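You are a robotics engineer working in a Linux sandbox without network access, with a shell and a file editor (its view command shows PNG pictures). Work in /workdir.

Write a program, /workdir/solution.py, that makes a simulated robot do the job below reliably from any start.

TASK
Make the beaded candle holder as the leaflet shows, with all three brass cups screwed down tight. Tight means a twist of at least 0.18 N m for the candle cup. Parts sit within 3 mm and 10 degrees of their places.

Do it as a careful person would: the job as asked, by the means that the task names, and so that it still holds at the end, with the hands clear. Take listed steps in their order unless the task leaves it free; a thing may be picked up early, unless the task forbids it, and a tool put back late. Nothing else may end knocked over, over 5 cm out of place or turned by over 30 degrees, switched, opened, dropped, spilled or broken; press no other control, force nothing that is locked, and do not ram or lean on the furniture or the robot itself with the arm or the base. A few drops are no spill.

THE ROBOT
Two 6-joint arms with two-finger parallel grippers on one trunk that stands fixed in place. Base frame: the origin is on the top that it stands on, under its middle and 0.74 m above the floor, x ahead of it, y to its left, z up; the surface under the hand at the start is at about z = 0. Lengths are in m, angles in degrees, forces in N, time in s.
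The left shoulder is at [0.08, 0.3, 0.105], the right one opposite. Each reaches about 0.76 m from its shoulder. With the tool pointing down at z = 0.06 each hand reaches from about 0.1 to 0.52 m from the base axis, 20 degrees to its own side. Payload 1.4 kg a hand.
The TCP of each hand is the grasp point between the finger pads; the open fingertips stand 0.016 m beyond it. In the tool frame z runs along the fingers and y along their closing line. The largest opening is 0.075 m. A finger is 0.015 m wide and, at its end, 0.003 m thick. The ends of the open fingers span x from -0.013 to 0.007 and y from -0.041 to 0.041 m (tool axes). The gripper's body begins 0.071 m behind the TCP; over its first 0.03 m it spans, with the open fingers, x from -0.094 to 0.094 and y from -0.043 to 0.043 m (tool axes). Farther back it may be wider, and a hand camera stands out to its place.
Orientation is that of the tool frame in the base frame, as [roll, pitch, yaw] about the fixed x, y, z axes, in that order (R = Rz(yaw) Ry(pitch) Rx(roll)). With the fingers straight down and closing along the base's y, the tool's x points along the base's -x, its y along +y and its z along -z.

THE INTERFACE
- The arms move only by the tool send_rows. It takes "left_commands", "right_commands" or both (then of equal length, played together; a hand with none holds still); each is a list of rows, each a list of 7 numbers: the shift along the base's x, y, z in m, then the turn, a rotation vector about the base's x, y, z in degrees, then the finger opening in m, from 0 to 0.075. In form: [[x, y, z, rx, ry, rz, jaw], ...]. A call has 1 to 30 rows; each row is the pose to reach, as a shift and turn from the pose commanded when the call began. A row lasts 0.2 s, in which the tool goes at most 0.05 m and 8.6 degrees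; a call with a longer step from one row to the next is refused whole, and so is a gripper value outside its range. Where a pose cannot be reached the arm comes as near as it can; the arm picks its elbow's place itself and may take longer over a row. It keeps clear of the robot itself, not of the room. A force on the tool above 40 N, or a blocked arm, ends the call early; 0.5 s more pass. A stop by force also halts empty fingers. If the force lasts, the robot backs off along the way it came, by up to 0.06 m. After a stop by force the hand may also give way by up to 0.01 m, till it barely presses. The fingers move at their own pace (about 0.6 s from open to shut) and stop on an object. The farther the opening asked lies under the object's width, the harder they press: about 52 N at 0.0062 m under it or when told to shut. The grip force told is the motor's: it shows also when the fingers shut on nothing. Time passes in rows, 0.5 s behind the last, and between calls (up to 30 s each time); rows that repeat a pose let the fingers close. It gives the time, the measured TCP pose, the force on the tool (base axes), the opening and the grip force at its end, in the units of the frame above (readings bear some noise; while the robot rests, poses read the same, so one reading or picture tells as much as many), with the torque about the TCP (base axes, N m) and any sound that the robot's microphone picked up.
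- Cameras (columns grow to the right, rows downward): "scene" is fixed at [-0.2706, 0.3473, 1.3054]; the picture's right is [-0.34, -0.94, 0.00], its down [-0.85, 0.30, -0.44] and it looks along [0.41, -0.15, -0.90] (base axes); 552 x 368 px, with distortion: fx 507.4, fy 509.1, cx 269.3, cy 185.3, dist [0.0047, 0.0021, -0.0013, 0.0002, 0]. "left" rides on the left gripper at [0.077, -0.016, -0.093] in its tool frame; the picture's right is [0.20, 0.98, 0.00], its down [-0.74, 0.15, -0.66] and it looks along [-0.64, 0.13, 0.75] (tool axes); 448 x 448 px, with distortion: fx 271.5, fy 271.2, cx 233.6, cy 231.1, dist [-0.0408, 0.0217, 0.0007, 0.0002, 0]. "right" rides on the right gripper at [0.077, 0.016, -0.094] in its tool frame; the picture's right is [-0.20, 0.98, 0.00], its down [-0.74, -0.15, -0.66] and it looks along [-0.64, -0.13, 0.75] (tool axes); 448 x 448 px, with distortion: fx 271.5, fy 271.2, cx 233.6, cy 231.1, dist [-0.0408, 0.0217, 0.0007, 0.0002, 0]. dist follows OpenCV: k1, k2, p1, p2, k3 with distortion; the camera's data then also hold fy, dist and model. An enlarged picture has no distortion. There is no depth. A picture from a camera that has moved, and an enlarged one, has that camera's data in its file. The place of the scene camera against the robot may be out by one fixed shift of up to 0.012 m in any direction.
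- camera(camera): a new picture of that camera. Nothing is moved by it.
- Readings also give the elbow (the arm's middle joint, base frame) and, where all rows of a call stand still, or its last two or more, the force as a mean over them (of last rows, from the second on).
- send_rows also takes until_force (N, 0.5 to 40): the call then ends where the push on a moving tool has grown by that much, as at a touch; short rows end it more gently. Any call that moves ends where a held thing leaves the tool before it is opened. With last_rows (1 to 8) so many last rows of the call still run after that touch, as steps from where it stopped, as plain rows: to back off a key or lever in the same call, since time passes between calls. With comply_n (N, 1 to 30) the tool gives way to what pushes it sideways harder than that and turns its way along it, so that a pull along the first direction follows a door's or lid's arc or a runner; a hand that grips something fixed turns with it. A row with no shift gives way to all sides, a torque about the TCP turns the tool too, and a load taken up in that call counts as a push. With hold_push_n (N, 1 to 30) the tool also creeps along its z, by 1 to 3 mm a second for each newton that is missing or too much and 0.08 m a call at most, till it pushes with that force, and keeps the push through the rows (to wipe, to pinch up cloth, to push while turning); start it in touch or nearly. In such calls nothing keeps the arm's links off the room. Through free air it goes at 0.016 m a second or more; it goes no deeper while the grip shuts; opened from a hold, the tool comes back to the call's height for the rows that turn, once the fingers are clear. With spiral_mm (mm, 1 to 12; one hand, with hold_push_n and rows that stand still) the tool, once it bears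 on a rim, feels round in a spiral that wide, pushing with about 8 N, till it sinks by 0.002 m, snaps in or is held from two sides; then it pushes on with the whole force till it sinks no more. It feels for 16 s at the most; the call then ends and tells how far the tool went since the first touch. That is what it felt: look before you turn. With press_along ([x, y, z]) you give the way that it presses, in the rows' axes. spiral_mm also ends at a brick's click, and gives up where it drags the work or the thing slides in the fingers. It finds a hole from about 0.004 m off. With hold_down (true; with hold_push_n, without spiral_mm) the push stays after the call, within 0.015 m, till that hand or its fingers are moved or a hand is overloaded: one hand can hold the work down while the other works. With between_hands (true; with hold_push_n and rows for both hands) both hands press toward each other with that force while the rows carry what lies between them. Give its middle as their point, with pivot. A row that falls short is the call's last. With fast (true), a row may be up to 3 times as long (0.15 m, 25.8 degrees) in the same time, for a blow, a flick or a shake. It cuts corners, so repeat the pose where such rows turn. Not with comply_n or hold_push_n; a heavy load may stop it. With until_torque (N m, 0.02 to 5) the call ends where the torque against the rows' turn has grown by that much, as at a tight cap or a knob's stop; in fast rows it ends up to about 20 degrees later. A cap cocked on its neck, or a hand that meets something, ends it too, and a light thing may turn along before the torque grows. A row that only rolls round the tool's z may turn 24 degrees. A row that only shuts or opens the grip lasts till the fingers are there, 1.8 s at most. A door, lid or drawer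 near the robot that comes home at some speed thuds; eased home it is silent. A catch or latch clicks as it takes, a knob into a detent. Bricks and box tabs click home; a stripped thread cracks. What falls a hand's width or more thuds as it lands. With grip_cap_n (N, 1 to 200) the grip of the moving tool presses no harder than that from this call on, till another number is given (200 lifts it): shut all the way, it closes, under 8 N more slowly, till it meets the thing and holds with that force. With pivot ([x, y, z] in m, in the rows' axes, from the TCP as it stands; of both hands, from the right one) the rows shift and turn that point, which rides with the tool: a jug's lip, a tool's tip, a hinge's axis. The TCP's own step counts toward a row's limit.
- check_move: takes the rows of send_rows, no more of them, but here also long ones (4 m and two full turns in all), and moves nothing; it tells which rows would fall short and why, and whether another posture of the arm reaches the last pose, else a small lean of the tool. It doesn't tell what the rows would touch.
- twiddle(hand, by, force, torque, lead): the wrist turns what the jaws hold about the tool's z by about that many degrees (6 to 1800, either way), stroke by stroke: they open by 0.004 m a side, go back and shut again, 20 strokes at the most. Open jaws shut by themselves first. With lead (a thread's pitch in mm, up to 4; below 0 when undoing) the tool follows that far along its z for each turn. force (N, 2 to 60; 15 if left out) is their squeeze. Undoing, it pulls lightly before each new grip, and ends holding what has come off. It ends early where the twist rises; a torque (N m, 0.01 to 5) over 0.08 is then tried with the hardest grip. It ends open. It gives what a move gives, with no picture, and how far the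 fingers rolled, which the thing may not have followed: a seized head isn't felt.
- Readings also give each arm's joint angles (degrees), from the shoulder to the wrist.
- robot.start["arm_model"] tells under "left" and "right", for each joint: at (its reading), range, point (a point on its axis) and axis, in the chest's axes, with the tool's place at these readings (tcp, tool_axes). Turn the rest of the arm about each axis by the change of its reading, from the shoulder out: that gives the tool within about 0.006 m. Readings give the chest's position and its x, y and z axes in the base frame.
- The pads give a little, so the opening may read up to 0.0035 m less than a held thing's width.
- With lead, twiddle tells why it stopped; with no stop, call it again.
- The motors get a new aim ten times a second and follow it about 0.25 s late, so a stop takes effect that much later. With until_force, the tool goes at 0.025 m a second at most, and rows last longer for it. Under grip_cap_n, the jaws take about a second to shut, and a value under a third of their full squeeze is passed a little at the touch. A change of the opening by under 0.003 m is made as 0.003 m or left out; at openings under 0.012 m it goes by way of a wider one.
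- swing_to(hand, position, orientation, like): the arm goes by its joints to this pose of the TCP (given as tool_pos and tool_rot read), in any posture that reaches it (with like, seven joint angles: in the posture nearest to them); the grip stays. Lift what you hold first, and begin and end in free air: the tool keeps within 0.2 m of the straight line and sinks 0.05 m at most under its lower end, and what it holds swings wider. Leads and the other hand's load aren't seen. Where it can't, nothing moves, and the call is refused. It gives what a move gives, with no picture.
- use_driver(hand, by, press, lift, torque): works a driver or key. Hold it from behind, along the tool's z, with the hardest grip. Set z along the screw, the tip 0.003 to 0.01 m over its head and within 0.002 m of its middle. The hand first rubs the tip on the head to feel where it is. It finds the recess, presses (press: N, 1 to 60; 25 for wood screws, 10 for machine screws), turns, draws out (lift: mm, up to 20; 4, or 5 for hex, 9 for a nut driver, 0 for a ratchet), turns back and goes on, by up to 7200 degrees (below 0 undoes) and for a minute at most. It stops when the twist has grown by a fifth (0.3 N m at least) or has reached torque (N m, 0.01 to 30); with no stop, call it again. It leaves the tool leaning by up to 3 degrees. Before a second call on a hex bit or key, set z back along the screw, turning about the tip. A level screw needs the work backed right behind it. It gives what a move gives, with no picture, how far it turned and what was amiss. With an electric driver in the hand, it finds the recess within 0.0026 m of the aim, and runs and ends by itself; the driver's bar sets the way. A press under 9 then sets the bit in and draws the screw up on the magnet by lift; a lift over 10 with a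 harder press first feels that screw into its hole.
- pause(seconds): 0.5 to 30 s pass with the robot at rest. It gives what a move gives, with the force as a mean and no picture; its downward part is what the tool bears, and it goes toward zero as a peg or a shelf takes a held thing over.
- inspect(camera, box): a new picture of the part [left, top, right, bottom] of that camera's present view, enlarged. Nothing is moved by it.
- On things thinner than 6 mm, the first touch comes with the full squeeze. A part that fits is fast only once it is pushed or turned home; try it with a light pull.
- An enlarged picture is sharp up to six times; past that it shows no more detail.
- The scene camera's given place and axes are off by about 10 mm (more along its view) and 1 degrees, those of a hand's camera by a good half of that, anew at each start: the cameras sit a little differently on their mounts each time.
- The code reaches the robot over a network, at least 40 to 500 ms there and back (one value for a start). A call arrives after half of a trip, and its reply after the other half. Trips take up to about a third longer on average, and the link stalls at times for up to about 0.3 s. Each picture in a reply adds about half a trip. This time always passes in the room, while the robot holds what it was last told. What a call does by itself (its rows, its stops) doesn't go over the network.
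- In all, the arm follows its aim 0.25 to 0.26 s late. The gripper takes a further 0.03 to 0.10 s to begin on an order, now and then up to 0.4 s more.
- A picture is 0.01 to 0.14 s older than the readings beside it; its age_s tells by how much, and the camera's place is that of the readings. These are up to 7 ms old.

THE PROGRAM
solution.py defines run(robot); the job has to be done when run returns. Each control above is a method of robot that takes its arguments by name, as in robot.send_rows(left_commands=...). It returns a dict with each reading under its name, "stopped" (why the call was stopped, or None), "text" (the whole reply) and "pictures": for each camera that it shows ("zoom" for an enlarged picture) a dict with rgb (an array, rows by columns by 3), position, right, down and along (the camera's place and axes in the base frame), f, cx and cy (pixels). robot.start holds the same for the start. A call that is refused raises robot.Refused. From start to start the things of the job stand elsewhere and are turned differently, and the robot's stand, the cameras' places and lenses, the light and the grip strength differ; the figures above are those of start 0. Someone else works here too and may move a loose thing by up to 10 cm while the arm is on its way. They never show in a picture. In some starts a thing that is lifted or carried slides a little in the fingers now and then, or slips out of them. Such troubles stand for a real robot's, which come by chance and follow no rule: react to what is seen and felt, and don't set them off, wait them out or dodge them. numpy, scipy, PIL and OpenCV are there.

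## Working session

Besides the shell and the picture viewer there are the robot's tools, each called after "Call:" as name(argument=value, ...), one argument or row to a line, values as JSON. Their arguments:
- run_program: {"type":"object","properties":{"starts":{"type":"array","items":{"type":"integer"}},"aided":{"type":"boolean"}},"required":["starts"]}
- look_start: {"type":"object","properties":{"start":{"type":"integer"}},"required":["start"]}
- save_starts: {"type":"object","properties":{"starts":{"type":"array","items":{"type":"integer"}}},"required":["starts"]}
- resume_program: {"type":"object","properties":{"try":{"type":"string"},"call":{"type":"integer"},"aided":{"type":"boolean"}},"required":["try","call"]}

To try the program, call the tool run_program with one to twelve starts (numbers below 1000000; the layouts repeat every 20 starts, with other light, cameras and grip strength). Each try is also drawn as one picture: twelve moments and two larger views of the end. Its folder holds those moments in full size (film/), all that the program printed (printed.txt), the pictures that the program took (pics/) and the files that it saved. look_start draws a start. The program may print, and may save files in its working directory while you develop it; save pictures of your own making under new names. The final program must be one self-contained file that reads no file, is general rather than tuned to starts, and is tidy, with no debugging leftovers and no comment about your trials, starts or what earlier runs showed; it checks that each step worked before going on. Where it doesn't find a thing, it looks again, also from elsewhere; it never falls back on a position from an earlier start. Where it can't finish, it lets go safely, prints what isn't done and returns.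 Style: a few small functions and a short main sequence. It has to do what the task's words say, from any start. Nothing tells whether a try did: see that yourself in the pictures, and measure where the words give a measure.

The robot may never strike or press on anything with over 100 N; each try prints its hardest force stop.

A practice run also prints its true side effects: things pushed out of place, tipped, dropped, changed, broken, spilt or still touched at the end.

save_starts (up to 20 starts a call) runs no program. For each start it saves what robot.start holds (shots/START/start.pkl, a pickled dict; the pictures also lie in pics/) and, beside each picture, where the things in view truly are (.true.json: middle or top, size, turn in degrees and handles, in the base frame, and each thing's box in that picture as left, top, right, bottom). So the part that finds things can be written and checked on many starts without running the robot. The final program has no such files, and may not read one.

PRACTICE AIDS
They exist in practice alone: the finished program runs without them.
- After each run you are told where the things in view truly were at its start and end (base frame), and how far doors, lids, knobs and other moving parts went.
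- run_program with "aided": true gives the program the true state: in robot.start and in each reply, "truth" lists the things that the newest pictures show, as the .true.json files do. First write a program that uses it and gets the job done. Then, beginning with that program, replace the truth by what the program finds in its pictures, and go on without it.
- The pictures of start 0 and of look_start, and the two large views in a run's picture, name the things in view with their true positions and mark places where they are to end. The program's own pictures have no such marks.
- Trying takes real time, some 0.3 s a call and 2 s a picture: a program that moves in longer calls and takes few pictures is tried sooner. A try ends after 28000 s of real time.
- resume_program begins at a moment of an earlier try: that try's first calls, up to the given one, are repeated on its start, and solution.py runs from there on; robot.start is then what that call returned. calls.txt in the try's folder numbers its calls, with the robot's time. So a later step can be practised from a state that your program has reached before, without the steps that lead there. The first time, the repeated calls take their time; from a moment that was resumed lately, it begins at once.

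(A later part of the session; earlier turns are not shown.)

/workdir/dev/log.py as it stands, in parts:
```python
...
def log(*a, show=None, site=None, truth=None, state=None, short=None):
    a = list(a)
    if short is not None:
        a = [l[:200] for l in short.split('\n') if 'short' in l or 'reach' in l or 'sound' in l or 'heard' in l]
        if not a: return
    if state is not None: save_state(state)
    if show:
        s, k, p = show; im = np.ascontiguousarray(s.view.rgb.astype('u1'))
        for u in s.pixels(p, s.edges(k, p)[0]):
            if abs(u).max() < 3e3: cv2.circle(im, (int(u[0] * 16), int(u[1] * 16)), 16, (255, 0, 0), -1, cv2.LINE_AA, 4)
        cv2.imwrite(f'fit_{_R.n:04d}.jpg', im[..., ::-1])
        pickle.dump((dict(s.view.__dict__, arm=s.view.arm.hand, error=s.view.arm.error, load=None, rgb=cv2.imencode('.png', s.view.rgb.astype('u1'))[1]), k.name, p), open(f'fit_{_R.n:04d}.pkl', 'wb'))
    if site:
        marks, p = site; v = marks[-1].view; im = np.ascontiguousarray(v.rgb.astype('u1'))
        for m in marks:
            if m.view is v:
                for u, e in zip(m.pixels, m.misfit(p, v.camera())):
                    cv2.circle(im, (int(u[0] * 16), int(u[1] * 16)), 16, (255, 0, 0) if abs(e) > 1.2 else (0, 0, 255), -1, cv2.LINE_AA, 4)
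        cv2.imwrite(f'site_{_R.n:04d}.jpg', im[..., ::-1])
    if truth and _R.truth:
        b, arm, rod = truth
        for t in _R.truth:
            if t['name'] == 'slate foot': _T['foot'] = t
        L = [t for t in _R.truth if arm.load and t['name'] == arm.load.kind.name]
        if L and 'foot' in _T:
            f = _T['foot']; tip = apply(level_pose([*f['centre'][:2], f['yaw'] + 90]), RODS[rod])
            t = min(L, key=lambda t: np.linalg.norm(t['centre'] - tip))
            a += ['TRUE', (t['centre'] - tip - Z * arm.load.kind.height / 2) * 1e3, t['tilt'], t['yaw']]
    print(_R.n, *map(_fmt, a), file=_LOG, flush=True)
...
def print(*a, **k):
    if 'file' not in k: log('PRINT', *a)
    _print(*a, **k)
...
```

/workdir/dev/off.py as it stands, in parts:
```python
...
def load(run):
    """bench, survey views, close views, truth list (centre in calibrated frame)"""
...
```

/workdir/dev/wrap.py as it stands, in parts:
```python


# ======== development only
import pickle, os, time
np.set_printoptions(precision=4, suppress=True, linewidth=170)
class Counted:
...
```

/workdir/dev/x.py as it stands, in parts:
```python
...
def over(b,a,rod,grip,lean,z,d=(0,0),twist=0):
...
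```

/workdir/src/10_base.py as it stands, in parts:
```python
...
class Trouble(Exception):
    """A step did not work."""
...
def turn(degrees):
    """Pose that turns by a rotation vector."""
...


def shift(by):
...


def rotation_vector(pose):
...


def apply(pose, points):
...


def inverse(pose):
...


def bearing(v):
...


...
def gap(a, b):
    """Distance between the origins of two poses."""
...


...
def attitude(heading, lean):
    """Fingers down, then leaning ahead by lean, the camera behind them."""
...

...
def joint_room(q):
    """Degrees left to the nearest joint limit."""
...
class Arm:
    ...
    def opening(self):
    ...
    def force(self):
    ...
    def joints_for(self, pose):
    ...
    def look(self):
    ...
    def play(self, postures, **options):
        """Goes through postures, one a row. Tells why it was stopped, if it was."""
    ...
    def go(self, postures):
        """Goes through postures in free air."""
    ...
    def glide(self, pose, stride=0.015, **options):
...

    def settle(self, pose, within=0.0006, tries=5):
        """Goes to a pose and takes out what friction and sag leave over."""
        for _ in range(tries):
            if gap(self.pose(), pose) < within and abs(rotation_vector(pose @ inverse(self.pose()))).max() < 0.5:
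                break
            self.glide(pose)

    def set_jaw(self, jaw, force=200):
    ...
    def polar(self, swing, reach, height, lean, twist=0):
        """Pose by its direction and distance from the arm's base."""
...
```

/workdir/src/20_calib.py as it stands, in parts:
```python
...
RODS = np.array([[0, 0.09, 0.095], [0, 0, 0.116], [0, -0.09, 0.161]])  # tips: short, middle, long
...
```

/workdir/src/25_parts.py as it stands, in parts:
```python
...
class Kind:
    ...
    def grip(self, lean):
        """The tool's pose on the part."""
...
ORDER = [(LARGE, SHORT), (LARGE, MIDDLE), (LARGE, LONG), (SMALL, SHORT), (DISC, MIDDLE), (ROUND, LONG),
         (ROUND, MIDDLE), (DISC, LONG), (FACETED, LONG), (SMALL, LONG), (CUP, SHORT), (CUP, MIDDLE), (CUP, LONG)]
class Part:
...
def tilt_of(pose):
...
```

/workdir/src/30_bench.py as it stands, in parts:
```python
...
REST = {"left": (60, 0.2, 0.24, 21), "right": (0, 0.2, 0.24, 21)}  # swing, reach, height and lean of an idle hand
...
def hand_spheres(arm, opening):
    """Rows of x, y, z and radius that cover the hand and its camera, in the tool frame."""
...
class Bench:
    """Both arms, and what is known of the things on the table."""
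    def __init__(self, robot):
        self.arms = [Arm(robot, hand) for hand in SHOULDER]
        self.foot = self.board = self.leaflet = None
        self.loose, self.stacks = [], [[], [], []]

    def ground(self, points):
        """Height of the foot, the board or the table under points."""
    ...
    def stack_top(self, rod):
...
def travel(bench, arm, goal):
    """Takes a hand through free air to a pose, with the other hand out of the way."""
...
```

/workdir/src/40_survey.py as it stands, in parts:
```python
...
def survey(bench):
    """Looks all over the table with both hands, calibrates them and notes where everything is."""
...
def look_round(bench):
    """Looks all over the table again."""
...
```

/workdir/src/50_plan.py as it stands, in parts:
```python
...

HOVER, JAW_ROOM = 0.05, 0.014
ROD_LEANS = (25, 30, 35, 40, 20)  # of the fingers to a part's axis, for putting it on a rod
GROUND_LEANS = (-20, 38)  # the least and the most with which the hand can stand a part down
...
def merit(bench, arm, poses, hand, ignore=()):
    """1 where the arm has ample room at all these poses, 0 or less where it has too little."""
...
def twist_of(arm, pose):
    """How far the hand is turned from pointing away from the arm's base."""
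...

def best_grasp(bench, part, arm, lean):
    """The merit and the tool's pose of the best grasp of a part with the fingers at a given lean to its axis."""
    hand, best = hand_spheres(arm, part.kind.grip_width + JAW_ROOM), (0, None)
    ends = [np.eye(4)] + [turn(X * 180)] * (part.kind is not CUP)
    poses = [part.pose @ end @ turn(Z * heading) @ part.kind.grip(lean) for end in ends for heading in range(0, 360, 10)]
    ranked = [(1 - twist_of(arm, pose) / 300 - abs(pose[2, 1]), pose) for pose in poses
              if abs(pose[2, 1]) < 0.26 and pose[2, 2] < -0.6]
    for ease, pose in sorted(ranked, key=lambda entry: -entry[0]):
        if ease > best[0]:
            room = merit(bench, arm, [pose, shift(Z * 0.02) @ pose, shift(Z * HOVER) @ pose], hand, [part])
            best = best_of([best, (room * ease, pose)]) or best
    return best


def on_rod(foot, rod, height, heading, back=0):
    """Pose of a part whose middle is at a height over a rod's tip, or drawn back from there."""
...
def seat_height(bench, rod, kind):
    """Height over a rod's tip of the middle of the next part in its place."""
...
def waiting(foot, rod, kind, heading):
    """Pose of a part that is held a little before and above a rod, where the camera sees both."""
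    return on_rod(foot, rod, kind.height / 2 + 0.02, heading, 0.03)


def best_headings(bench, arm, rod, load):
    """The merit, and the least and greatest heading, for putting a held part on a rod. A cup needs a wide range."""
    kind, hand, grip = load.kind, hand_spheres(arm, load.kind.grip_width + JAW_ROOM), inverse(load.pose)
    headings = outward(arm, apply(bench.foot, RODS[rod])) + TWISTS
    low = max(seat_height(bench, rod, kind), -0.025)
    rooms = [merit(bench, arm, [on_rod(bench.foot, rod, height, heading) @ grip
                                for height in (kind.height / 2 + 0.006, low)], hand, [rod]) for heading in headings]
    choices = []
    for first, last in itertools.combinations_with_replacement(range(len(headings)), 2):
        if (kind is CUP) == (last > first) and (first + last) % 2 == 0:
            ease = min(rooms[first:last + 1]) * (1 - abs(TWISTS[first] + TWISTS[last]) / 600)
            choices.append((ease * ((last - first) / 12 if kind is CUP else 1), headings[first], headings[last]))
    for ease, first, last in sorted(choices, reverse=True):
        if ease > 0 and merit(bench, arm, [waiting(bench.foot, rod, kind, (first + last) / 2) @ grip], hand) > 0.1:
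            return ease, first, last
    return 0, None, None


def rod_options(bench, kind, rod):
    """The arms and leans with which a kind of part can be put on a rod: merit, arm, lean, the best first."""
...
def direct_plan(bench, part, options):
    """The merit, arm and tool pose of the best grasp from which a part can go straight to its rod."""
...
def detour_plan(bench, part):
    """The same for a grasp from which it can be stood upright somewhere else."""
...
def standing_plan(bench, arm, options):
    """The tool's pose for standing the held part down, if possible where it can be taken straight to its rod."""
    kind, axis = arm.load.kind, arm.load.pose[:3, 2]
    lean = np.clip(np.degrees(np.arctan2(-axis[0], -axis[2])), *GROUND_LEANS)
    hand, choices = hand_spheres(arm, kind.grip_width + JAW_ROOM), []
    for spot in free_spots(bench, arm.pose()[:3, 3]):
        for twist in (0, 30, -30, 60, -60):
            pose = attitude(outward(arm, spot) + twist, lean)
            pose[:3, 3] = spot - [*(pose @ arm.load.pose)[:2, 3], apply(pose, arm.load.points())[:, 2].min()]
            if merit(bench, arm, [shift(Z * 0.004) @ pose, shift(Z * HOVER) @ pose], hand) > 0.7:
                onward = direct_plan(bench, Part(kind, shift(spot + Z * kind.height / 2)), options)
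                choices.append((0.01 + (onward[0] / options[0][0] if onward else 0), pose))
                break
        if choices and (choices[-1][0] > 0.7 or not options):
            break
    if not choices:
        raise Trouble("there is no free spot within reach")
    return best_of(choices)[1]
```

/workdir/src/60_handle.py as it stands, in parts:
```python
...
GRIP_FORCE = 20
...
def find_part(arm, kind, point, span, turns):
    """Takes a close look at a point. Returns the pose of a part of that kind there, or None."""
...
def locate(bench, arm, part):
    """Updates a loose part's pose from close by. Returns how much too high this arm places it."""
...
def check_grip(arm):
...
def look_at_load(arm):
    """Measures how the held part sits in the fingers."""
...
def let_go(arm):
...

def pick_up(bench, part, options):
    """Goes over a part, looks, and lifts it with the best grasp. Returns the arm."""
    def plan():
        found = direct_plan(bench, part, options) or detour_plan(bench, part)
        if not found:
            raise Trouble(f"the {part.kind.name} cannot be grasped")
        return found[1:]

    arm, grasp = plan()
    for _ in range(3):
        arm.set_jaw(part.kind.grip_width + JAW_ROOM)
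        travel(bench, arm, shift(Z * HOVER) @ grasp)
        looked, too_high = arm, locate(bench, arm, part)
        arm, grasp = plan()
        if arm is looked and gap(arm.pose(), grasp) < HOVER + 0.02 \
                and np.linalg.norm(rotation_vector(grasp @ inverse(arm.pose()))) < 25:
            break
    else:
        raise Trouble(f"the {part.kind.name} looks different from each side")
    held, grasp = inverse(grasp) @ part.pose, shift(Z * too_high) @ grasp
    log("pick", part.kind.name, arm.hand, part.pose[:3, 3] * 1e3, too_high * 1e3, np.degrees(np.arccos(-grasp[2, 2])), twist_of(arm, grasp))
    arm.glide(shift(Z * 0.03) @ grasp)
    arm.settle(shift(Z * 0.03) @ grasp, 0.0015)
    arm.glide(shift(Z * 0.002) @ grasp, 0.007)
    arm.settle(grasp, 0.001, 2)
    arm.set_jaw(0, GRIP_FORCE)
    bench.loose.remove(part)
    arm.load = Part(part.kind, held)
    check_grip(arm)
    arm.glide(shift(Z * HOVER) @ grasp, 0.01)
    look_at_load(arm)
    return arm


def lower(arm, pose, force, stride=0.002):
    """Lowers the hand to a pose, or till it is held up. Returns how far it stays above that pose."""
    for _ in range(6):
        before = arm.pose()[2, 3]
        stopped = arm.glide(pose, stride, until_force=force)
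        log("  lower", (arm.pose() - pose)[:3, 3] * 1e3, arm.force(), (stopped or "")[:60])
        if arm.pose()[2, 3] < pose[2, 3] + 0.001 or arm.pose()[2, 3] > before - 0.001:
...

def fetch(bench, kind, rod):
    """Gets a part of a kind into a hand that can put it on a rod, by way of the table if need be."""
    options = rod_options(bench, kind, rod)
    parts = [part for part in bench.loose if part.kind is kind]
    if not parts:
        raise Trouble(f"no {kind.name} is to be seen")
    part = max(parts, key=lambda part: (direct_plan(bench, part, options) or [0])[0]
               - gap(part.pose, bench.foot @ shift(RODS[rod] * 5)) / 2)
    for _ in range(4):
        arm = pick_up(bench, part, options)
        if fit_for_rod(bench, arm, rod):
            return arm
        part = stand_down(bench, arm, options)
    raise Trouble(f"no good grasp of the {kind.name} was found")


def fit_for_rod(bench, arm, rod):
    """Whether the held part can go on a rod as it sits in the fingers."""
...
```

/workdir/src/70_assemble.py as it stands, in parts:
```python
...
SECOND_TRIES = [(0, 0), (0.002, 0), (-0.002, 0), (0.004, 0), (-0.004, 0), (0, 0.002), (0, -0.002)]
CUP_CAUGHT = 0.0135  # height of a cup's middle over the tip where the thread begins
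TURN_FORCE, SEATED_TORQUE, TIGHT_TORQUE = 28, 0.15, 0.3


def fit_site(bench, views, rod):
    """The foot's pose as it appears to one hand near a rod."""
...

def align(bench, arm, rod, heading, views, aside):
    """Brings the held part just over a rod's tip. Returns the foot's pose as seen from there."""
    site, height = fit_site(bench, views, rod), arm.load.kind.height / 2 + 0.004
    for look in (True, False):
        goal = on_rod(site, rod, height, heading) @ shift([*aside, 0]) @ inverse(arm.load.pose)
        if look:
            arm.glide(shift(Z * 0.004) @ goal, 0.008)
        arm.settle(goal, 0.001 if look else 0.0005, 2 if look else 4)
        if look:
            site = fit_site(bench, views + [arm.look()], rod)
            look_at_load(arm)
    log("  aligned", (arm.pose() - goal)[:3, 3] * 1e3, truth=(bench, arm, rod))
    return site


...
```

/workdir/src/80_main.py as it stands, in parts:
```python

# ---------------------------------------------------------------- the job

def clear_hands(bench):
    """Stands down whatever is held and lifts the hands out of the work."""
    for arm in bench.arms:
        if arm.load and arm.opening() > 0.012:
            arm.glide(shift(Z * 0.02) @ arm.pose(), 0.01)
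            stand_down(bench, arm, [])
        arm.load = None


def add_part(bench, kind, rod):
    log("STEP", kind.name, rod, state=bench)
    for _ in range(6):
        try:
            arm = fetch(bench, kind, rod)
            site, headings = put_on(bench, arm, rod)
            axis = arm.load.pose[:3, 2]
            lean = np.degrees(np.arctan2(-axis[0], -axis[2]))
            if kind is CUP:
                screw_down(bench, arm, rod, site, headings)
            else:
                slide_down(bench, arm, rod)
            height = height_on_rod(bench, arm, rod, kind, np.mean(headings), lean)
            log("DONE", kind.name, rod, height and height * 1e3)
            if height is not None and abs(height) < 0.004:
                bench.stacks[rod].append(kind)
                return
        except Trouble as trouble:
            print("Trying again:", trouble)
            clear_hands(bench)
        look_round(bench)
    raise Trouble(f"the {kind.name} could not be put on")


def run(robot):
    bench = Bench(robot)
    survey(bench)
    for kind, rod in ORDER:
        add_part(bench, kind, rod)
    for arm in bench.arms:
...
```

```bash
cd /workdir && python - <<'EOF'
import re
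def sub(path, old, new):
    s=open(path).read(); assert s.count(old)==1,(path,old,s.count(old)); open(path,'w').write(s.replace(old,new))

sub('src/10_base.py','''    def settle(self, pose, within=0.0006, tries=5):
        """Goes to a pose and takes out what friction and sag leave over."""
        for _ in range(tries):
            if gap(self.pose(), pose) < within and abs(rotation_vector(pose @ inverse(self.pose()))).max() < 0.5:
                break
            self.glide(pose)
''','''    def settle(self, pose, within, tries=3):
        """Takes out what friction and sag leave between the hand and a pose. The height may be 2 mm off."""
        for _ in range(tries):
            off = (self.pose() - pose)[:3, 3]
            level = abs(off[2]) < 0.002
            if level and np.hypot(*off[:2]) < within and abs(rotation_vector(pose @ inverse(self.pose()))).max() < 0.7:
                break
            self.glide(shift(Z * off[2] * (0.7 if level else 0.3)) @ pose)

    def lower(self, pose, stride=0.002):
        """Goes slowly down to a pose, and once more where it stays a little above it."""
        for _ in range(2):
            stopped = self.glide(pose, stride, until_force=25)
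            log("  lower", (self.pose() - pose)[:3, 3] * 1e3, self.force(), (stopped or "")[:60])
            if stopped or not 0.0015 < (self.pose() - pose)[2, 3] < 0.004:
                break

    def lift(self, height):
        """Raises the hand; it leans ahead where the wrist cannot bend enough."""
        poses = [shift(Z * height) @ self.pose() @ turn(Y * -lean) for lean in range(0, 31, 2)]
        self.glide(max(poses, key=lambda pose: min(joint_room(self.joints_for(pose)), 0)), 0.01)
''')

sub('src/30_bench.py','''        self.loose, self.stacks = [], [[], [], []]
''','''        self.loose, self.stacks = [], [[], [], []]
        self.tried = []  # the grasps that were tried for the present part
''')

sub('src/50_plan.py','''    ranked = [(1 - twist_of(arm, pose) / 300 - abs(pose[2, 1]), pose) for pose in poses
              if abs(pose[2, 1]) < 0.26 and pose[2, 2] < -0.6]
''','''    ranked = [((1 - twist_of(arm, pose) / 300 - abs(pose[2, 1])) * 0.6 ** sum(alike(pose, old) for old in bench.tried), pose)
              for pose in poses if abs(pose[2, 1]) < 0.26 and pose[2, 2] < -0.6]
''')
sub('src/50_plan.py','''def best_grasp(''','''def alike(a, b, distance=0.02):
    return gap(a, b) < distance and np.linalg.norm(rotation_vector(a @ inverse(b))) < 25


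def best_grasp(''')
sub('src/50_plan.py','''    return on_rod(foot, rod, kind.height / 2 + 0.02, heading, 0.03)
''','''    return on_rod(foot, rod, kind.height / 2 + 0.02, heading, 0.03) @ turn(Y * -8)
''')
sub('src/50_plan.py','''for height in (kind.height / 2 + 0.006, low)]''','''for height in (kind.height / 2 + OVER_TIP, low)]''')
sub('src/50_plan.py','''HOVER, JAW_ROOM = 0.05, 0.014
''','''HOVER, OVER_TIP, JAW_ROOM = 0.05, 0.006, 0.014
''')

s=open('src/60_handle.py').read()
a=s.index('def pick_up'); b=s.index('def fetch')
s=s[:a]+'''def pick_up(bench, part, options):
    """Goes over a part, looks, and lifts it with the best grasp. Returns the arm."""
    def plan():
        found = direct_plan(bench, part, options) or detour_plan(bench, part)
        if not found:
            raise Trouble(f"the {part.kind.name} cannot be grasped")
        return found[1:]

    arm, grasp = plan()
    try:
        for _ in range(3):
            arm.set_jaw(part.kind.grip_width + JAW_ROOM)
            travel(bench, arm, shift(Z * HOVER) @ grasp)
            looked, too_high = arm, locate(bench, arm, part)
            arm, grasp = plan()
            if arm is looked and alike(arm.pose(), grasp, HOVER + 0.02):
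                log("pick", part.kind.name, arm.hand, part.pose[:3, 3] * 1e3, too_high * 1e3, np.degrees(np.arccos(-grasp[2, 2])), twist_of(arm, grasp))
                take(bench, arm, part, grasp, too_high)
                return arm
    finally:
        bench.tried.append(grasp)
    raise Trouble(f"the {part.kind.name} looks different from each side")


def take(bench, arm, part, grasp, too_high):
    held, grasp = inverse(grasp) @ part.pose, shift(Z * too_high) @ grasp
    arm.glide(shift(Z * 0.03) @ grasp)
    arm.settle(shift(Z * 0.03) @ grasp, 0.0015)
    arm.glide(shift(Z * 0.003) @ grasp, 0.007)
    arm.settle(shift(Z * 0.003) @ grasp, 0.001, 2)
    arm.lower(grasp)
    arm.set_jaw(0, GRIP_FORCE)
    bench.loose.remove(part)
    arm.load = Part(part.kind, held)
    check_grip(arm)
    arm.lift(HOVER)
    look_at_load(arm)


def stand_down(bench, arm, options):
    """Stands the held part on a free spot, as nearly upright as the grasp allows."""
    pose, kind = standing_plan(bench, arm, options), arm.load.kind
    travel(bench, arm, shift(Z * HOVER) @ pose)
    check_grip(arm)
    arm.glide(shift(Z * 0.012) @ pose, 0.008)
    arm.settle(shift(Z * 0.012) @ pose, 0.001, 2)
    arm.lower(shift(Z * 0.0015) @ pose)
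    place = (arm.pose() @ arm.load.pose)[:3, 3]
    log("stand", place * 1e3, tilt_of(arm.pose() @ arm.load.pose))
    let_go(arm)
    arm.lift(HOVER)
    bench.loose.append(Part(kind, shift([*place[:2], bench.ground(place) + kind.height / 2])))
    return bench.loose[-1]


'''+s[b:]
s=s.replace('''    axis = arm.load.pose[:3, 2]
    lean = np.degrees(np.arctan2(-axis[0], -axis[2]))
    return 10 < lean < 46 and abs(axis[1]) < 0.3 and best_headings(bench, arm, rod, arm.load)[0] > 0.08
''','''    return 10 < lean_of(arm.load) < 48 and abs(arm.load.pose[1, 2]) < 0.3 \\
        and best_headings(bench, arm, rod, arm.load)[0] > 0.08
''')
open('src/60_handle.py','w').write(s)

sub('src/50_plan.py','''    kind, axis = arm.load.kind, arm.load.pose[:3, 2]
    lean = np.clip(np.degrees(np.arctan2(-axis[0], -axis[2])), *GROUND_LEANS)
''','''    kind, lean = arm.load.kind, np.clip(lean_of(arm.load), *GROUND_LEANS)
''')
sub('src/50_plan.py','''def alike(''','''def lean_of(load):
    """The fingers' lean to the axis of a held part."""
    return np.degrees(np.arctan2(-load.pose[0, 2], -load.pose[2, 2]))


def alike(''')

s=open('src/70_assemble.py').read()
a=s.index('def align')
s=s[:a]+'''def stand_by(bench, arm, rod, load):
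    """Brings the hand before a rod. Returns its heading and a picture from there."""
    ease, least, most = best_headings(bench, arm, rod, load)
    if ease <= 0:
        raise Trouble("the rod is out of reach")
    travel(bench, arm, waiting(bench.foot, rod, load.kind, (least + most) / 2) @ inverse(load.pose))
    return (least + most) / 2, arm.look()


def align(bench, arm, rod, heading, view, aside):
    """Brings the held part just over a rod's tip. Returns the foot's pose as seen from there."""
    def goal(site):
        return on_rod(site, rod, arm.load.kind.height / 2 + OVER_TIP, heading) @ shift([*aside, 0]) @ inverse(arm.load.pose)

    site = fit_site(bench, [view], rod)
    arm.glide(shift(Z * 0.004) @ goal(site), 0.008)
    arm.settle(goal(site), 0.001, 2)
    site = fit_site(bench, [view, arm.look()], rod)
    look_at_load(arm)
    arm.settle(goal(site), 0.0006, 4)
    log("  aligned", (arm.pose() - goal(site))[:3, 3] * 1e3, truth=(arm, rod))
    return site


def hole_at(arm, site, rod):
    """Where the lower end of the held part's hole is, from a rod's tip."""
    return apply(inverse(site) @ arm.pose() @ arm.load.pose, Z * -arm.load.kind.height / 2) - RODS[rod]


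def put_on(bench, arm, rod):
    """Sets the held part's hole onto a rod. Returns the foot's pose as seen from there."""
    depth, enough = (0.007, 0.0025) if arm.load.kind is CUP else (0.009, 0.005)
    for aside in SECOND_TRIES:
        heading, view = stand_by(bench, arm, rod, arm.load)
        look_at_load(arm)
        if not fit_for_rod(bench, arm, rod):
            break
        site = align(bench, arm, rod, heading, view, aside)
        arm.lower(shift(site[:3, 2] * (-depth - hole_at(arm, site, rod)[2])) @ arm.pose())
        look_at_load(arm)
        hole = hole_at(arm, site, rod)
        log("  bottom", hole * 1e3, truth=(arm, rod))
        if hole[2] < -enough and np.hypot(*hole[:2]) < 0.005:
            return site
        arm.lift(0.025)
        look_at_load(arm)
    raise Trouble(f"the {arm.load.kind.name} does not go onto the rod")


def slide_down(bench, arm, rod):
    """Takes a bead that is on a rod as far down as the hand can go, and lets it go."""
    kind, start, drop = arm.load.kind, arm.pose(), 0
    to_seat = (start @ arm.load.pose)[2, 3] - bench.stack_top(rod) - kind.height / 2 - 0.003
    hand = hand_spheres(arm, kind.grip_width + JAW_ROOM)
    for further in np.linspace(0, max(to_seat, 0), 25):
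        if merit(bench, arm, [shift(Z * -further) @ start], hand, [rod]) < 0.15:
            break
        drop = further
    log("  slide", drop * 1e3, to_seat * 1e3)
    arm.lower(shift(Z * -drop) @ start, 0.004)
    let_go(arm)
    arm.lift(drop + 0.025)


def find_on_rod(bench, kind, rod):
    """Looks for a part on top of a rod's stack, from up to three sides.
    Returns the arm, its lean, the foot's pose and the part's height over the tip, or None."""
    options = rod_options(bench, kind, rod)
    _, arm, lean = min(options, key=lambda option: gap(option[1].pose(), bench.foot) // 0.35)
    arm.set_jaw(0.06)
    heading, view = stand_by(bench, arm, rod, Part(kind, inverse(kind.grip(lean))))
    for aside in (0, 25, -25):
        if aside:
            travel(bench, arm, waiting(bench.foot, rod, kind, heading + aside) @ turn(Y * -5) @ kind.grip(lean))
            view = arm.look()
        site = fit_site(bench, [view], rod)
        seat = on_rod(site, rod, seat_height(bench, rod, kind), heading)
        pose = find_part(arm, kind, seat[:3, 3], 0.008, [np.eye(4)])
        if pose is not None and np.hypot(*(pose - seat)[:2, 3]) < 0.006 and -0.005 < (pose - seat)[2, 3] < 0.008:
            log("SEEN", kind.name, rod, (pose - seat)[:3, 3] * 1e3)
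            return arm, lean, site, (pose - seat)[2, 3]


# ---------------------------------------------------------------- screwing

CUP_CAUGHT, CUP_SEATED = 0.013, 0.009  # heights of a cup's middle over the tip at the thread's two ends
TURN_FORCE, SEATED_TORQUE, TIGHT_TORQUE = 24, 0.15, 0.28


def heading_of(arm, near):
    """The heading of the held part, within half a turn of a given one."""
    return near + (bearing((arm.pose() @ arm.load.pose)[:3, 1]) - 90 - near + 180) % 360 - 180


def about_rod(arm, site, rod, height, heading):
    return on_rod(site, rod, height, heading) @ inverse(arm.load.pose)


def swing(arm, site, rod, height, heading, **options):
    """Turns the hand about a rod to a heading. Tells why it was stopped, if it was."""
    start = heading_of(arm, heading)
    headings = [*np.linspace(start, heading, int(abs(heading - start) / 6) + 2)[1:], heading]
    return arm.play([arm.joints_for(about_rod(arm, site, rod, height, h)) for h in headings], **options)


def twists(arm, site, rod, height, heading, free=None):
    """Turns on in small steps and gives the twist read after each, less that of a free turn.
    It ends early once the twist is that of a tight cup."""
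    found = []
    for step in range(8):
        swing(arm, site, rod, height, heading - 4 * step - 4)
        found.append(arm.reply[arm.hand + "_moment"][2] - (free or 0))
        if free is not None and step and min(found[-2:]) > TIGHT_TORQUE:
            break
    log("  twists", free, np.array(found) * 100, truth=(arm, rod))
    return found


def screw_down(bench, arm, rod, site):
    """Turns the held cup down its thread, stroke by stroke, tightens it and lets it go."""
    _, last, first = best_headings(bench, arm, rod, arm.load)
    turned, free = 0, None
    while turned < 2500:
        height, start = max(CUP_CAUGHT - turned / 360e3, CUP_SEATED), heading_of(arm, last)
        stopped = swing(arm, site, rod, height, last, until_torque=SEATED_TORQUE)
        turned += max(start - heading_of(arm, last), 20)
        log("  stroke", turned, np.array(arm.reply[arm.hand + "_moment"]) * 100, arm.force(), arm.opening(), (arm.pose() - about_rod(arm, site, rod, height, heading_of(arm, last)))[:3, 3] * 1e3, (stopped or "")[:50], truth=(arm, rod))
        check_grip(arm)
        arm.set_jaw(CUP.grip_width + 0.01)
        swing(arm, site, rod, height, first)
        if free is None:
            free = np.median(twists(arm, site, rod, height, first))
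            swing(arm, site, rod, height, first)
        arm.settle(about_rod(arm, site, rod, height, first), 0.001, 2)
        arm.set_jaw(0, TURN_FORCE)
        if (stopped or turned > 1700) and min(twists(arm, site, rod, height, first, free)[-2:]) > TIGHT_TORQUE:
            let_go(arm)
            arm.lift(0.03)
            return turned
    raise Trouble("the cup does not get tight")
'''
s=s.replace('''CUP_CAUGHT = 0.0135  # height of a cup's middle over the tip where the thread begins
TURN_FORCE, SEATED_TORQUE, TIGHT_TORQUE = 28, 0.15, 0.3
''','')
open('src/70_assemble.py','w').write(s)

open('src/80_main.py','w').write('''

# ---------------------------------------------------------------- the job

def on_a_rod(bench, arm):
    holes = [hole_at(arm, bench.foot, rod) for rod in range(len(RODS))]
    return any(hole[2] < -0.002 and np.hypot(*hole[:2]) < 0.007 for hole in holes)


def clear_hands(bench):
    """Leaves what is held on its rod or stands it down, and lifts the hands out of the work."""
    for arm in bench.arms:
        for _ in range(3):
            try:
                if arm.load and (arm.opening() < 0.012 or on_a_rod(bench, arm)):
                    let_go(arm)
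                arm.lift(np.clip(0.21 - arm.pose()[2, 3], 0, 0.05))
                if arm.load:
                    stand_down(bench, arm, [])
                break
            except Trouble as trouble:
                print("While clearing a hand:", trouble)


def add_part(bench, kind, rod):
    log("STEP", kind.name, rod, state=bench)
    bench.tried = []
    for _ in range(6):
        try:
            arm = fetch(bench, kind, rod)
            site = put_on(bench, arm, rod)
            if kind is CUP:
                screw_down(bench, arm, rod, site)
            else:
                slide_down(bench, arm, rod)
        except Trouble as trouble:
            print("Trying again:", trouble)
            clear_hands(bench)
        if find_on_rod(bench, kind, rod):
            bench.stacks[rod].append(kind)
            return
        look_round(bench)
    raise Trouble(f"the {kind.name} could not be put on")


def run(robot):
    bench = Bench(robot)
    try:
        survey(bench)
        for kind, rod in ORDER:
            add_part(bench, kind, rod)
        for arm in bench.arms:
            travel(bench, arm, arm.polar(*REST[arm.hand]))
    except Trouble as trouble:
        print("Not done:", trouble)
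''')
sub('dev/log.py','b, arm, rod = truth','arm, rod = truth')
EOF
dev/build.sh dev/wrap.py dev/log.py; python - <<'EOF'
exec(open('/workdir/dev/off.py').read())
a=attitude(30,20); b=a@turn(Y*-10); print(np.allclose(b,attitude(30,30)))
k=LARGE; print(lean_of(Part(k,inverse(k.grip(25)))), np.degrees(np.arccos(-(turn(Y*-8)@k.grip(25))[2,2])))
EOF
```

```text
True
25.000000000000004 32.99999999999999
```

Call:
run_program(
  starts=[6],
  aided=true,
)

```text
start 6: the program ran to its end; ended at 1497 s after 801 calls; force stops 0; side effects: none; picture: runs/025_start6/film.png
truly, at the start (base frame, m): large bead middle [0.231, -0.008, 0.029], turned 60.0 degrees; small bead middle [0.154, 0.565, 0.011], turned -131.0 degrees; large bead middle [0.333, 0.44, 0.029], turned 177.0 degrees; disc bead middle [0.316, -0.122, 0.008], turned -58.0 degrees; round bead middle [0.139, 0.138, 0.013], turned -8.0 degrees; large bead middle [0.504, -0.167, 0.017], turned -5.0 degrees; round bead middle [0.194, 0.101, 0.025], turned 68.0 degrees; disc bead middle [0.335, 0.577, 0.008], turned -179.0 degrees; faceted bead middle [0.15, 0.419, 0.012], turned -134.0 degrees; small bead middle [0.234, 0.17, 0.023], turned -112.0 degrees; candle cup middle [0.394, 0.35, 0.03], turned -146.0 degrees; candle cup middle [0.306, 0.026, 0.03], turned -152.0 degrees; candle cup middle [0.396, 0.064, 0.03], turned 24.0 degrees; slate foot middle [0.305, 0.235, 0.086], turned -90.0 degrees; candle board middle [0.305, 0.235, 0.006], turned -90.0 degrees; polish bottle middle [0.195, -0.41, 0.041], turned -90.0 degrees
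truly, at the end (base frame, m): large bead middle [0.289, 0.255, 0.048], turned 117.0 degrees; small bead middle [0.304, 0.344, 0.075], turned 151.0 degrees; large bead middle [0.303, 0.343, 0.048], turned 143.0 degrees; disc bead middle [0.29, 0.254, 0.073], turned -24.0 degrees; round bead middle [0.29, 0.255, 0.094], turned 0.0 degrees; large bead middle [0.275, 0.165, 0.049], turned 49.0 degrees; round bead middle [0.275, 0.166, 0.078], turned 78.0 degrees; disc bead middle [0.275, 0.166, 0.099], turned 100.0 degrees; faceted bead middle [0.275, 0.166, 0.119], turned -176.0 degrees; small bead middle [0.275, 0.166, 0.142], turned -153.0 degrees; candle cup middle [0.304, 0.343, 0.104], turned -138.0 degrees; candle cup middle [0.29, 0.254, 0.125], turned -153.0 degrees; candle cup middle [0.396, 0.064, 0.03], turned 24.0 degrees; slate foot middle [0.29, 0.254, 0.086], turned -99.0 degrees; candle board middle [0.305, 0.235, 0.006], turned -90.0 degrees; polish bottle middle [0.195, -0.41, 0.041], turned -90.0 degrees
Trying again: the large bead is not where it was
Trying again: the candle cup is not in the fingers
Not done: the foot is not where it was
```

```bash
cd /workdir && grep -v "  load\|  site" runs/025_start6/log.txt | cut -c1-200
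```

```text
68 calibrated 25 5 3745 0.34
68 STEP large bead 0
71   find large bead [-2.9 -0.8 2.6] 0.51 0.84
71 pick large bead left [323.1 443.2 28.6] 2.56 25.50 1.77
75   lower [0.6 0.2 0.8] [0.2 -0.4 0.6] 
90   aligned [-0.2 -0.7 0.8] TRUE [0.0 -1.0 5.5] 0 152.00
91   lower [0.2 0.7 1.6] [0.7 -0.6 0.2] 
92   lower [0.2 -0.1 -0.2] [-0.8 -0.2 -0.2] 
93   bottom [-0.8 -0.3 -9.0] TRUE [0.0 -1.0 -9.5] 2 152.00
93   slide 51.75 51.75
94   lower [1.2 -0.3 0.1] [-0.5 -0.4 0.5] 
100   find large bead [-1.7 -0.1 1.3] 0.47 0.77
100 SEEN large bead 0 [-1.7 -0.1 1.3]
100 STEP large bead 1
104   find large bead [8.2 8.7 -0.9] 22.25 0.29
104 PRINT Trying again: the large bead is not where it was
110   find large bead [-1.7 9.0 7.8] 7.15 0.17
113   find large bead [0.2 -7.4 -6.4] 0.60 0.15
116   find large bead [-5.3 -5.9 -1.6] 6.93 0.15
166   find large bead [-1.0 -1.4 4.6] 0.62 0.84
166 pick large bead left [275.0 -39.4 28.6] 4.48 25.51 23.28
172   lower [-0.7 0.3 -0.1] [-0.8 -0.9 1.0] 
184   aligned [0.5 0.0 1.1] TRUE [1.0 0.0 6.5] 0 126.00
185   lower [0.5 0.6 0.8] [0.4 -0.8 0.0] 
186   bottom [0.8 0.8 -8.3] TRUE [1.0 0.0 -8.5] 0 126.00
186   slide 71.10 74.20
187   lower [-0.4 -0.3 0.0] [0.3 0.8 0.6] 
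193   find large bead [-0.5 0.9 0.7] 0.44 0.77
193 SEEN large bead 1 [-0.5 0.9 0.7]
193 STEP large bead 2
198   find large bead [-5.0 -0.8 5.4] 0.83 0.87
198 pick large bead right [497.0 -166.8 16.6] 5.22 30.60 17.23
204   lower [-0.6 0.5 0.4] [-1.6 -0.2 0.7] 
219   aligned [-0.1 0.1 1.3] TRUE [-1.0 -1.0 7.5] 0 58.00
220   lower [0.4 0.7 -2.0] [1.2 2.2 1.2] 
221   bottom [0.2 0.8 -11.2] TRUE [-1.0 0.0 -11.5] 0 58.00
221   slide 77.67 116.50
222   lower [0.7 -0.3 0.4] [0.6 2.2 0.8] 
228   find large bead [-0.6 0.5 0.4] 0.19 0.80
228 SEEN large bead 2 [-0.6 0.5 0.4]
228 STEP small bead 0
232   find small bead [1.5 7.2 0.6] 0.58 0.85
232 pick small bead left [143.5 571.2 10.6] 0.47 24.48 3.23
239   lower [0.2 -0.3 -0.1] [0.6 0.3 0.3] 
251   aligned [0.2 0.3 1.1] TRUE [0.0 -1.0 7.5] 0 161.00
252   lower [0.3 1.4 0.5] [0.0 -0.3 0.2] 
253   bottom [0.5 1.6 -8.2] TRUE [0.0 1.0 -8.5] 1 161.00
253   slide 19.80 19.80
254   lower [0.2 -0.2 0.8] [-0.1 0.2 0.6] 
260   find small bead [1.1 1.7 -0.4] 0.11 0.79
260 SEEN small bead 0 [1.1 1.7 -0.4]
260 STEP disc bead 1
263   find disc bead [-0.4 0.3 6.9] 0.94 0.87
263 pick disc bead left [305.6 -119.7 8.9] 6.00 25.93 1.71
267   lower [0.1 0.3 -2.1] [-1.9 2.6 -0.3] 
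280   aligned [0.4 0.5 1.4] TRUE [2.0 0.0 7.0] 1 -14.00
281   lower [-0.6 0.2 0.6] [-1.6 0.3 -0.1] 
282   bottom [-0.0 0.4 -8.6] TRUE [1.0 0.0 -9.0] 1 -14.00
282   slide 41.03 41.03
283   lower [0.2 -0.1 1.1] [-0.3 -0.5 1.0] 
289   find disc bead [-0.9 0.5 1.4] 0.56 0.74
289 SEEN disc bead 1 [-0.9 0.5 1.4]
289 STEP round bead 2
292   find round bead [1.5 -2.0 1.7] 0.45 0.87
292 pick round bead left [183.5 102.0 25.1] 1.67 24.58 4.29
296   lower [0.1 -1.4 0.5] [-0.4 -0.5 0.2] 
311   aligned [-0.4 0.4 -0.9] TRUE [0.0 0.0 4.0] 0 88.00
312   lower [1.7 -0.2 0.4] [0.5 -0.2 0.6] 
313   bottom [1.2 0.5 -8.8] TRUE [1.0 0.0 -9.0] 0 88.00
313   slide 67.80 85.64
314   lower [0.3 0.3 2.2] [0.3 -0.1 1.5] 
315   lower [0.1 0.5 -0.1] [-0.5 -0.9 0.4] 
321   find round bead [0.4 0.1 0.8] 0.52 0.75
321 SEEN round bead 2 [0.4 0.1 0.8]
321 STEP round bead 1
324   find round bead [0.2 -0.4 1.5] 0.0884 0.91
324 pick round bead left [128.2 139.6 13.0] 1.44 24.91 33.29
327   lower [-0.0 -0.1 -0.7] [0.8 0.6 1.4] 
340   aligned [-0.3 0.2 -0.0] TRUE [0.0 0.0 6.0] 0 11.00
341   lower [-0.1 0.5 -0.9] [1.5 -1.5 1.7] 
342   bottom [-0.5 0.6 -9.5] TRUE [0.0 0.0 -10.0] 0 11.00
342   slide 23.91 23.91
343   lower [-0.4 0.3 1.2] [0.5 -1.8 2.0] 
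349   find round bead [-1.0 0.9 0.2] 0.12 0.76
349 SEEN round bead 1 [-1.0 0.9 0.2]
349 STEP disc bead 2
352   find disc bead [2.7 3.7 4.8] 0.52 0.87
352 pick disc bead left [324.7 579.7 8.1] 4.69 25.52 3.62
358   lower [0.5 -0.1 1.4] [0.4 -0.2 1.2] 
373   aligned [-0.3 0.7 0.1] TRUE [1.0 0.0 5.0] 1 109.00
374   lower [-0.7 -0.9 0.4] [1.1 0.5 1.7] 
375   bottom [-1.0 -0.1 -8.5] TRUE [0.0 -1.0 -10.0] 0 109.00
375   slide 59.78 59.78
376   lower [0.7 1.1 0.3] [1.0 -0.6 0.8] 
382   find disc bead [-1.9 1.0 2.6] 0.94 0.77
382 SEEN disc bead 2 [-1.9 1.0 2.6]
382 STEP faceted bead 2
385   find faceted bead [5.7 3.3 0.4] 0.81 0.87
385 pick faceted bead left [139.7 423.3 12.1] 0.24 24.75 56.78
390   lower [-0.5 0.0 0.6] [0.5 -0.1 0.5] 
402   aligned [0.1 0.1 0.6] TRUE [1.0 0.0 6.0] 1 -167.00
403   lower [-0.4 0.7 -1.0] [0.7 -1.3 1.0] 
404   bottom [-0.4 0.9 -9.7] TRUE [0.0 1.0 -11.0] 1 -167.00
404   slide 42.85 42.85
405   lower [0.1 0.2 0.7] [0.2 -0.4 0.4] 
411   find faceted bead [-0.8 1.4 1.5] 0.29 0.79
411 SEEN faceted bead 2 [-0.8 1.4 1.5]
411 STEP small bead 2
414   find small bead [4.7 -2.2 1.1] 0.47 0.92
414 pick small bead left [224.7 171.8 22.6] 1.05 39.97 37.84
419   lower [-0.3 0.5 0.3] [0.1 0.7 0.6] 
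431   aligned [0.1 -0.1 1.3] TRUE [-1.0 0.0 6.5] 3 -143.00
432   lower [1.2 -0.1 1.5] [0.2 -0.9 1.1] 
433   bottom [0.9 0.8 -7.7] TRUE [-1.0 0.0 -7.5] 4 -143.00
433   slide 20.86 20.86
434   lower [0.0 0.2 0.5] [0.7 -1.5 0.1] 
440   find small bead [0.3 -0.4 -0.0] 0.19 0.79
440 SEEN small bead 2 [0.3 -0.4 -0.0]
440 STEP candle cup 0
443   find candle cup [4.3 0.6 1.5] 0.44 0.91
443 pick candle cup left [386.3 352.6 30.1] 1.40 25.36 32.09
447   lower [0.0 0.1 1.1] [1.0 0.2 1.5] 
462   aligned [-0.2 0.1 -0.3] TRUE [0.0 -1.0 5.0] 0 -117.00
463   lower [0.0 0.3 3.3] [0.1 0.0 -0.5] 
464   lower [-0.1 0.9 2.0] [-1.0 0.2 1.4] 
465   bottom [-0.2 0.6 -5.8] TRUE [0.0 0.0 -5.0] 0 -117.00
466   stroke 59.73 [2.0 -3.0 -2.0] [-1.7 -0.6 0.2] 0.0265 [-0.5 -1.0 -1.1]  TRUE [0.0 0.0 -5.0] 0 -174.00
476   twists None [2.0 -3.0 7.0 7.0 6.0 -5.0 9.0 1.0] TRUE [0.0 0.0 -5.0] 0 -175.00
480   stroke 179.12 [11.0 -5.0 7.0] [-2.4 -0.6 0.1] 0.0260 [-2.3 1.0 -1.0]  TRUE [0.0 0.0 -6.0] 0 65.00
485   stroke 298.54 [6.0 -2.0 4.0] [-2.5 -0.3 -0.9] 0.0255 [-1.7 0.7 0.4]  TRUE [0.0 0.0 -6.0] 0 -53.00
490   stroke 418.23 [12.0 3.0 4.0] [-1.9 -1.8 0.8] 0.0262 [-2.1 1.0 -0.8]  TRUE [0.0 0.0 -6.0] 0 -171.00
495   stroke 537.80 [1.0 -1.0 2.0] [-2.2 -0.9 0.2] 0.0262 [-1.5 0.8 0.1]  TRUE [0.0 0.0 -7.0] 0 69.00
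500   stroke 657.66 [14.0 -21.0 2.0] [-1.7 -1.4 -1.7] 0.0255 [-1.3 0.9 -0.1]  TRUE [0.0 0.0 -7.0] 0 -52.00
506   stroke 777.93 [20.0 -1.0 10.0] [1.6 -0.8 1.9] 0.0260 [-1.5 0.7 0.9]  TRUE [0.0 0.0 -7.0] 0 -171.00
511   stroke 897.44 [2.0 15.0 4.0] [-0.2 -1.3 -2.1] 0.0262 [-1.8 0.9 -0.8]  TRUE [0.0 0.0 -8.0] 0 69.00
516   stroke 1017.26 [15.0 -20.0 4.0] [-1.5 -1.3 -0.6] 0.0255 [-2.0 1.2 -0.5]  TRUE [0.0 0.0 -8.0] 0 -52.00
521   stroke 1137.63 [3.0 -15.0 -7.0] [-4.3 -0.6 -0.5] 0.0262 [-1.4 0.1 0.0]  TRUE [0.0 0.0 -8.0] 0 -171.00
526   stroke 1257.42 [1.0 25.0 10.0] [-0.7 -0.2 0.7] 0.0262 [-1.3 0.5 0.1]  TRUE [0.0 0.0 -9.0] 0 69.00
532   stroke 1377.29 [-2.0 7.0 2.0] [0.0 -1.1 -0.3] 0.0255 [-1.4 0.7 -0.5]  TRUE [0.0 0.0 -9.0] 0 -52.00
538   stroke 1453.51 [12.0 10.0 -13.0] [1.9 1.0 0.5] 0.0255 [-2.1 -0.1 1.4] stopped in row 15 (left hand): the torque grew by  TRUE [0.0 0.0 -9.0] 0 -118.00
548   twists 0.0400 [-6.0 15.0 24.0 28.0 29.0 39.0] TRUE [0.0 0.0 -9.0] 0 -129.00
554   find candle cup [0.2 1.0 -0.3] 1.89 0.83
554 SEEN candle cup 0 [0.2 1.0 -0.3]
554 STEP candle cup 1
558   find candle cup [5.1 -0.2 2.3] 0.50 0.90
558 pick candle cup left [297.1 25.8 30.1] 2.28 25.49 1.66
564   lower [-1.0 0.3 0.5] [1.5 -0.2 0.6] 
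576   aligned [-0.3 -0.3 0.5] TRUE [-2.0 -1.0 8.0] 2 -117.00
577   lower [2.2 0.7 0.6] [0.0 -1.1 1.4] 
578   bottom [0.7 0.5 -6.1] TRUE [0.0 0.0 -5.0] 0 -122.00
579   stroke 59.75 [0.0 -19.0 4.0] [-1.9 -0.9 -2.6] 0.0255 [0.2 -0.8 -1.3]  TRUE [0.0 0.0 -5.0] 0 178.00
589   twists None [6.0 8.0 2.0 3.0 5.0 5.0 -1.0 6.0] TRUE [0.0 0.0 -5.0] 0 178.00
593   stroke 179.30 [7.0 2.0 0.0] [-2.4 -0.2 0.1] 0.0262 [-0.9 1.7 -0.9]  TRUE [0.0 0.0 -6.0] 0 61.00
598   stroke 299.89 [-2.0 -3.0 3.0] [-1.5 0.1 0.6] 0.0265 [-0.8 0.2 0.1]  TRUE [0.0 0.0 -6.0] 0 -60.00
604   stroke 419.95 [6.0 2.0 6.0] [-1.9 -1.4 -0.4] 0.0255 [-0.3 1.1 0.5]  TRUE [0.0 0.0 -6.0] 0 179.00
609   stroke 539.60 [8.0 -6.0 6.0] [-1.3 -1.4 -3.3] 0.0260 [-0.7 2.1 -1.6]  TRUE [0.0 0.0 -7.0] 0 63.00
613   stroke 659.54 [3.0 -24.0 2.0] [-1.9 0.7 -0.2] 0.0265 [-0.5 0.2 1.1]  TRUE [0.0 0.0 -7.0] 0 -56.00
618   stroke 779.27 [2.0 6.0 2.0] [-0.6 -1.3 0.5] 0.0255 [-0.6 1.2 0.3]  TRUE [0.0 0.0 -7.0] 0 -179.00
623   stroke 899.44 [6.0 3.0 5.0] [-1.0 -0.1 0.0] 0.0260 [-0.5 0.7 -1.1]  TRUE [0.0 0.0 -8.0] 0 63.00
627   stroke 1018.40 [0.0 18.0 3.0] [-1.5 -0.1 0.4] 0.0262 [-0.4 -0.3 0.6]  TRUE [0.0 0.0 -8.0] 0 -55.00
631   stroke 1137.84 [7.0 12.0 7.0] [-1.3 -0.5 0.2] 0.0257 [-0.2 0.1 -0.2]  TRUE [0.0 0.0 -8.0] 0 -177.00
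636   stroke 1257.31 [-4.0 0.0 2.0] [-2.9 -0.2 0.4] 0.0255 [-0.5 0.9 0.0]  TRUE [0.0 0.0 -9.0] 0 67.00
640   stroke 1376.75 [17.0 -5.0 -1.0] [-1.4 -1.8 -0.3] 0.0262 [-0.2 0.5 0.3]  TRUE [0.0 0.0 -9.0] 0 -52.00
646   stroke 1447.70 [13.0 -9.0 -5.0] [1.1 -0.6 1.0] 0.0260 [-0.9 0.6 0.2] stopped in row 14 (left hand): the torque grew by  TRUE [0.0 0.0 -9.0] 0 -124.00
658   twists 0.0500 [17.0 21.0 19.0 20.0 19.0 4.0 4.0 14.0] TRUE [0.0 0.0 -9.0] 0 -130.00
659   stroke 1467.70 [19.0 -6.0 -16.0] [-2.0 -0.4 -0.7] 0.0255 [-1.3 0.0 -0.1] stopped in row 3 (left hand): the torque grew by t TRUE [0.0 0.0 -9.0] 0 -134.00
670   twists 0.0500 [22.0 24.0 28.0 18.0 21.0 19.0 18.0 4.0] TRUE [0.0 0.0 -9.0] 0 -135.00
671   stroke 1487.70 [13.0 -13.0 -11.0] [-1.3 -0.4 0.3] 0.0255 [-0.2 0.2 0.2] stopped in row 3 (left hand): the torque grew by t TRUE [0.0 0.0 -9.0] 0 -135.00
683   twists 0.0500 [31.0 23.0 26.0 27.0 21.0 22.0 19.0 3.0] TRUE [0.0 0.0 -9.0] 0 -136.00
684   stroke 1507.70 [14.0 -10.0 -11.0] [-0.7 0.9 -2.3] 0.0255 [0.0 0.5 0.2] stopped in row 3 (left hand): the torque grew by t TRUE [0.0 0.0 -9.0] 0 -136.00
696   twists 0.0500 [19.0 24.0 30.0 25.0 27.0 22.0 19.0 9.0] TRUE [0.0 0.0 -9.0] 0 -137.00
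697   stroke 1527.70 [19.0 -11.0 0.0] [-1.2 0.1 0.2] 0.0255 [-0.8 -0.2 -0.2] stopped in row 4 (left hand): the torque grew by t TRUE [0.0 0.0 -9.0] 0 -137.00
709   twists 0.0500 [2.0 28.0 23.0 21.0 24.0 14.0 17.0 14.0] TRUE [0.0 0.0 -9.0] 0 -138.00
710   stroke 1547.70 [5.0 -12.0 -5.0] [-1.3 0.7 -0.9] 0.0255 [1.2 0.2 0.5] stopped in row 3 (left hand): the torque grew by t TRUE [0.0 0.0 -9.0] 0 -138.00
722   twists 0.0500 [6.0 24.0 22.0 39.0 13.0 4.0 17.0 18.0] TRUE [0.0 0.0 -9.0] 0 -139.00
723   stroke 1567.70 [10.0 -12.0 1.0] [-1.6 0.5 -0.3] 0.0255 [1.6 -0.2 0.5] stopped in row 3 (left hand): the torque grew by t TRUE [0.0 0.0 -9.0] 0 -139.00
736   twists 0.0500 [-3.0 32.0 25.0 25.0 35.0 26.0 18.0 18.0] TRUE [0.0 0.0 -9.0] 0 -140.00
737   stroke 1587.70 [18.0 -14.0 -1.0] [-1.4 -0.2 0.2] 0.0257 [0.4 0.2 -0.2] stopped in row 4 (left hand): the torque grew by t TRUE [0.0 0.0 -9.0] 0 -140.00
748   twists 0.0500 [3.0 20.0 25.0 25.0 27.0 24.0 17.0 19.0] TRUE [0.0 0.0 -9.0] 0 -141.00
749   stroke 1676.37 [-3.0 6.0 26.0] [-1.6 -0.9 0.3] 0.0257 [0.8 -3.7 0.4]  TRUE [0.0 0.0 -9.0] 0 -141.00
754   stroke 1696.37 [-7.0 -9.0 -1.0] [-2.0 -0.3 0.5] 0.0255 [-2.7 -1.8 -0.6] stopped in row 3 (left hand): the torque grew by t TRUE [0.0 0.0 -9.0] 0 -141.00
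766   twists 0.0500 [0.0 11.0 23.0 25.0 25.0 17.0 20.0 20.0] TRUE [0.0 0.0 -9.0] 0 -142.00
767   stroke 1783.99 [5.0 9.0 25.0] [-2.2 -0.1 3.6] 0.0255 [-0.0 -1.5 -0.7]  TRUE [0.0 0.0 -9.0] 0 -143.00
779   twists 0.0500 [2.0 5.0 27.0 19.0 26.0 15.0 21.0 17.0] TRUE [0.0 0.0 -9.0] 0 -144.00
780   stroke 1872.86 [8.0 -6.0 10.0] [-3.4 -1.3 -4.6] 0.0257 [-7.7 1.6 2.6]  TRUE [3.0 0.0 -7.0] 4 -153.00
794   twists 0.0500 [-3.0 -4.0 1.0 -1.0 3.0 5.0 8.0 10.0] TRUE [0.0 0.0 -9.0] 0 -153.00
795   stroke 1959.52 [-8.0 -4.0 -2.0] [-2.8 -3.0 -1.6] 0.0000 [-3.5 5.7 10.4]  TRUE [0.0 0.0 -9.0] 0 -153.00
795 PRINT Trying again: the candle cup is not in the fingers
801 PRINT Not done: the foot is not where it was
801 END None
```

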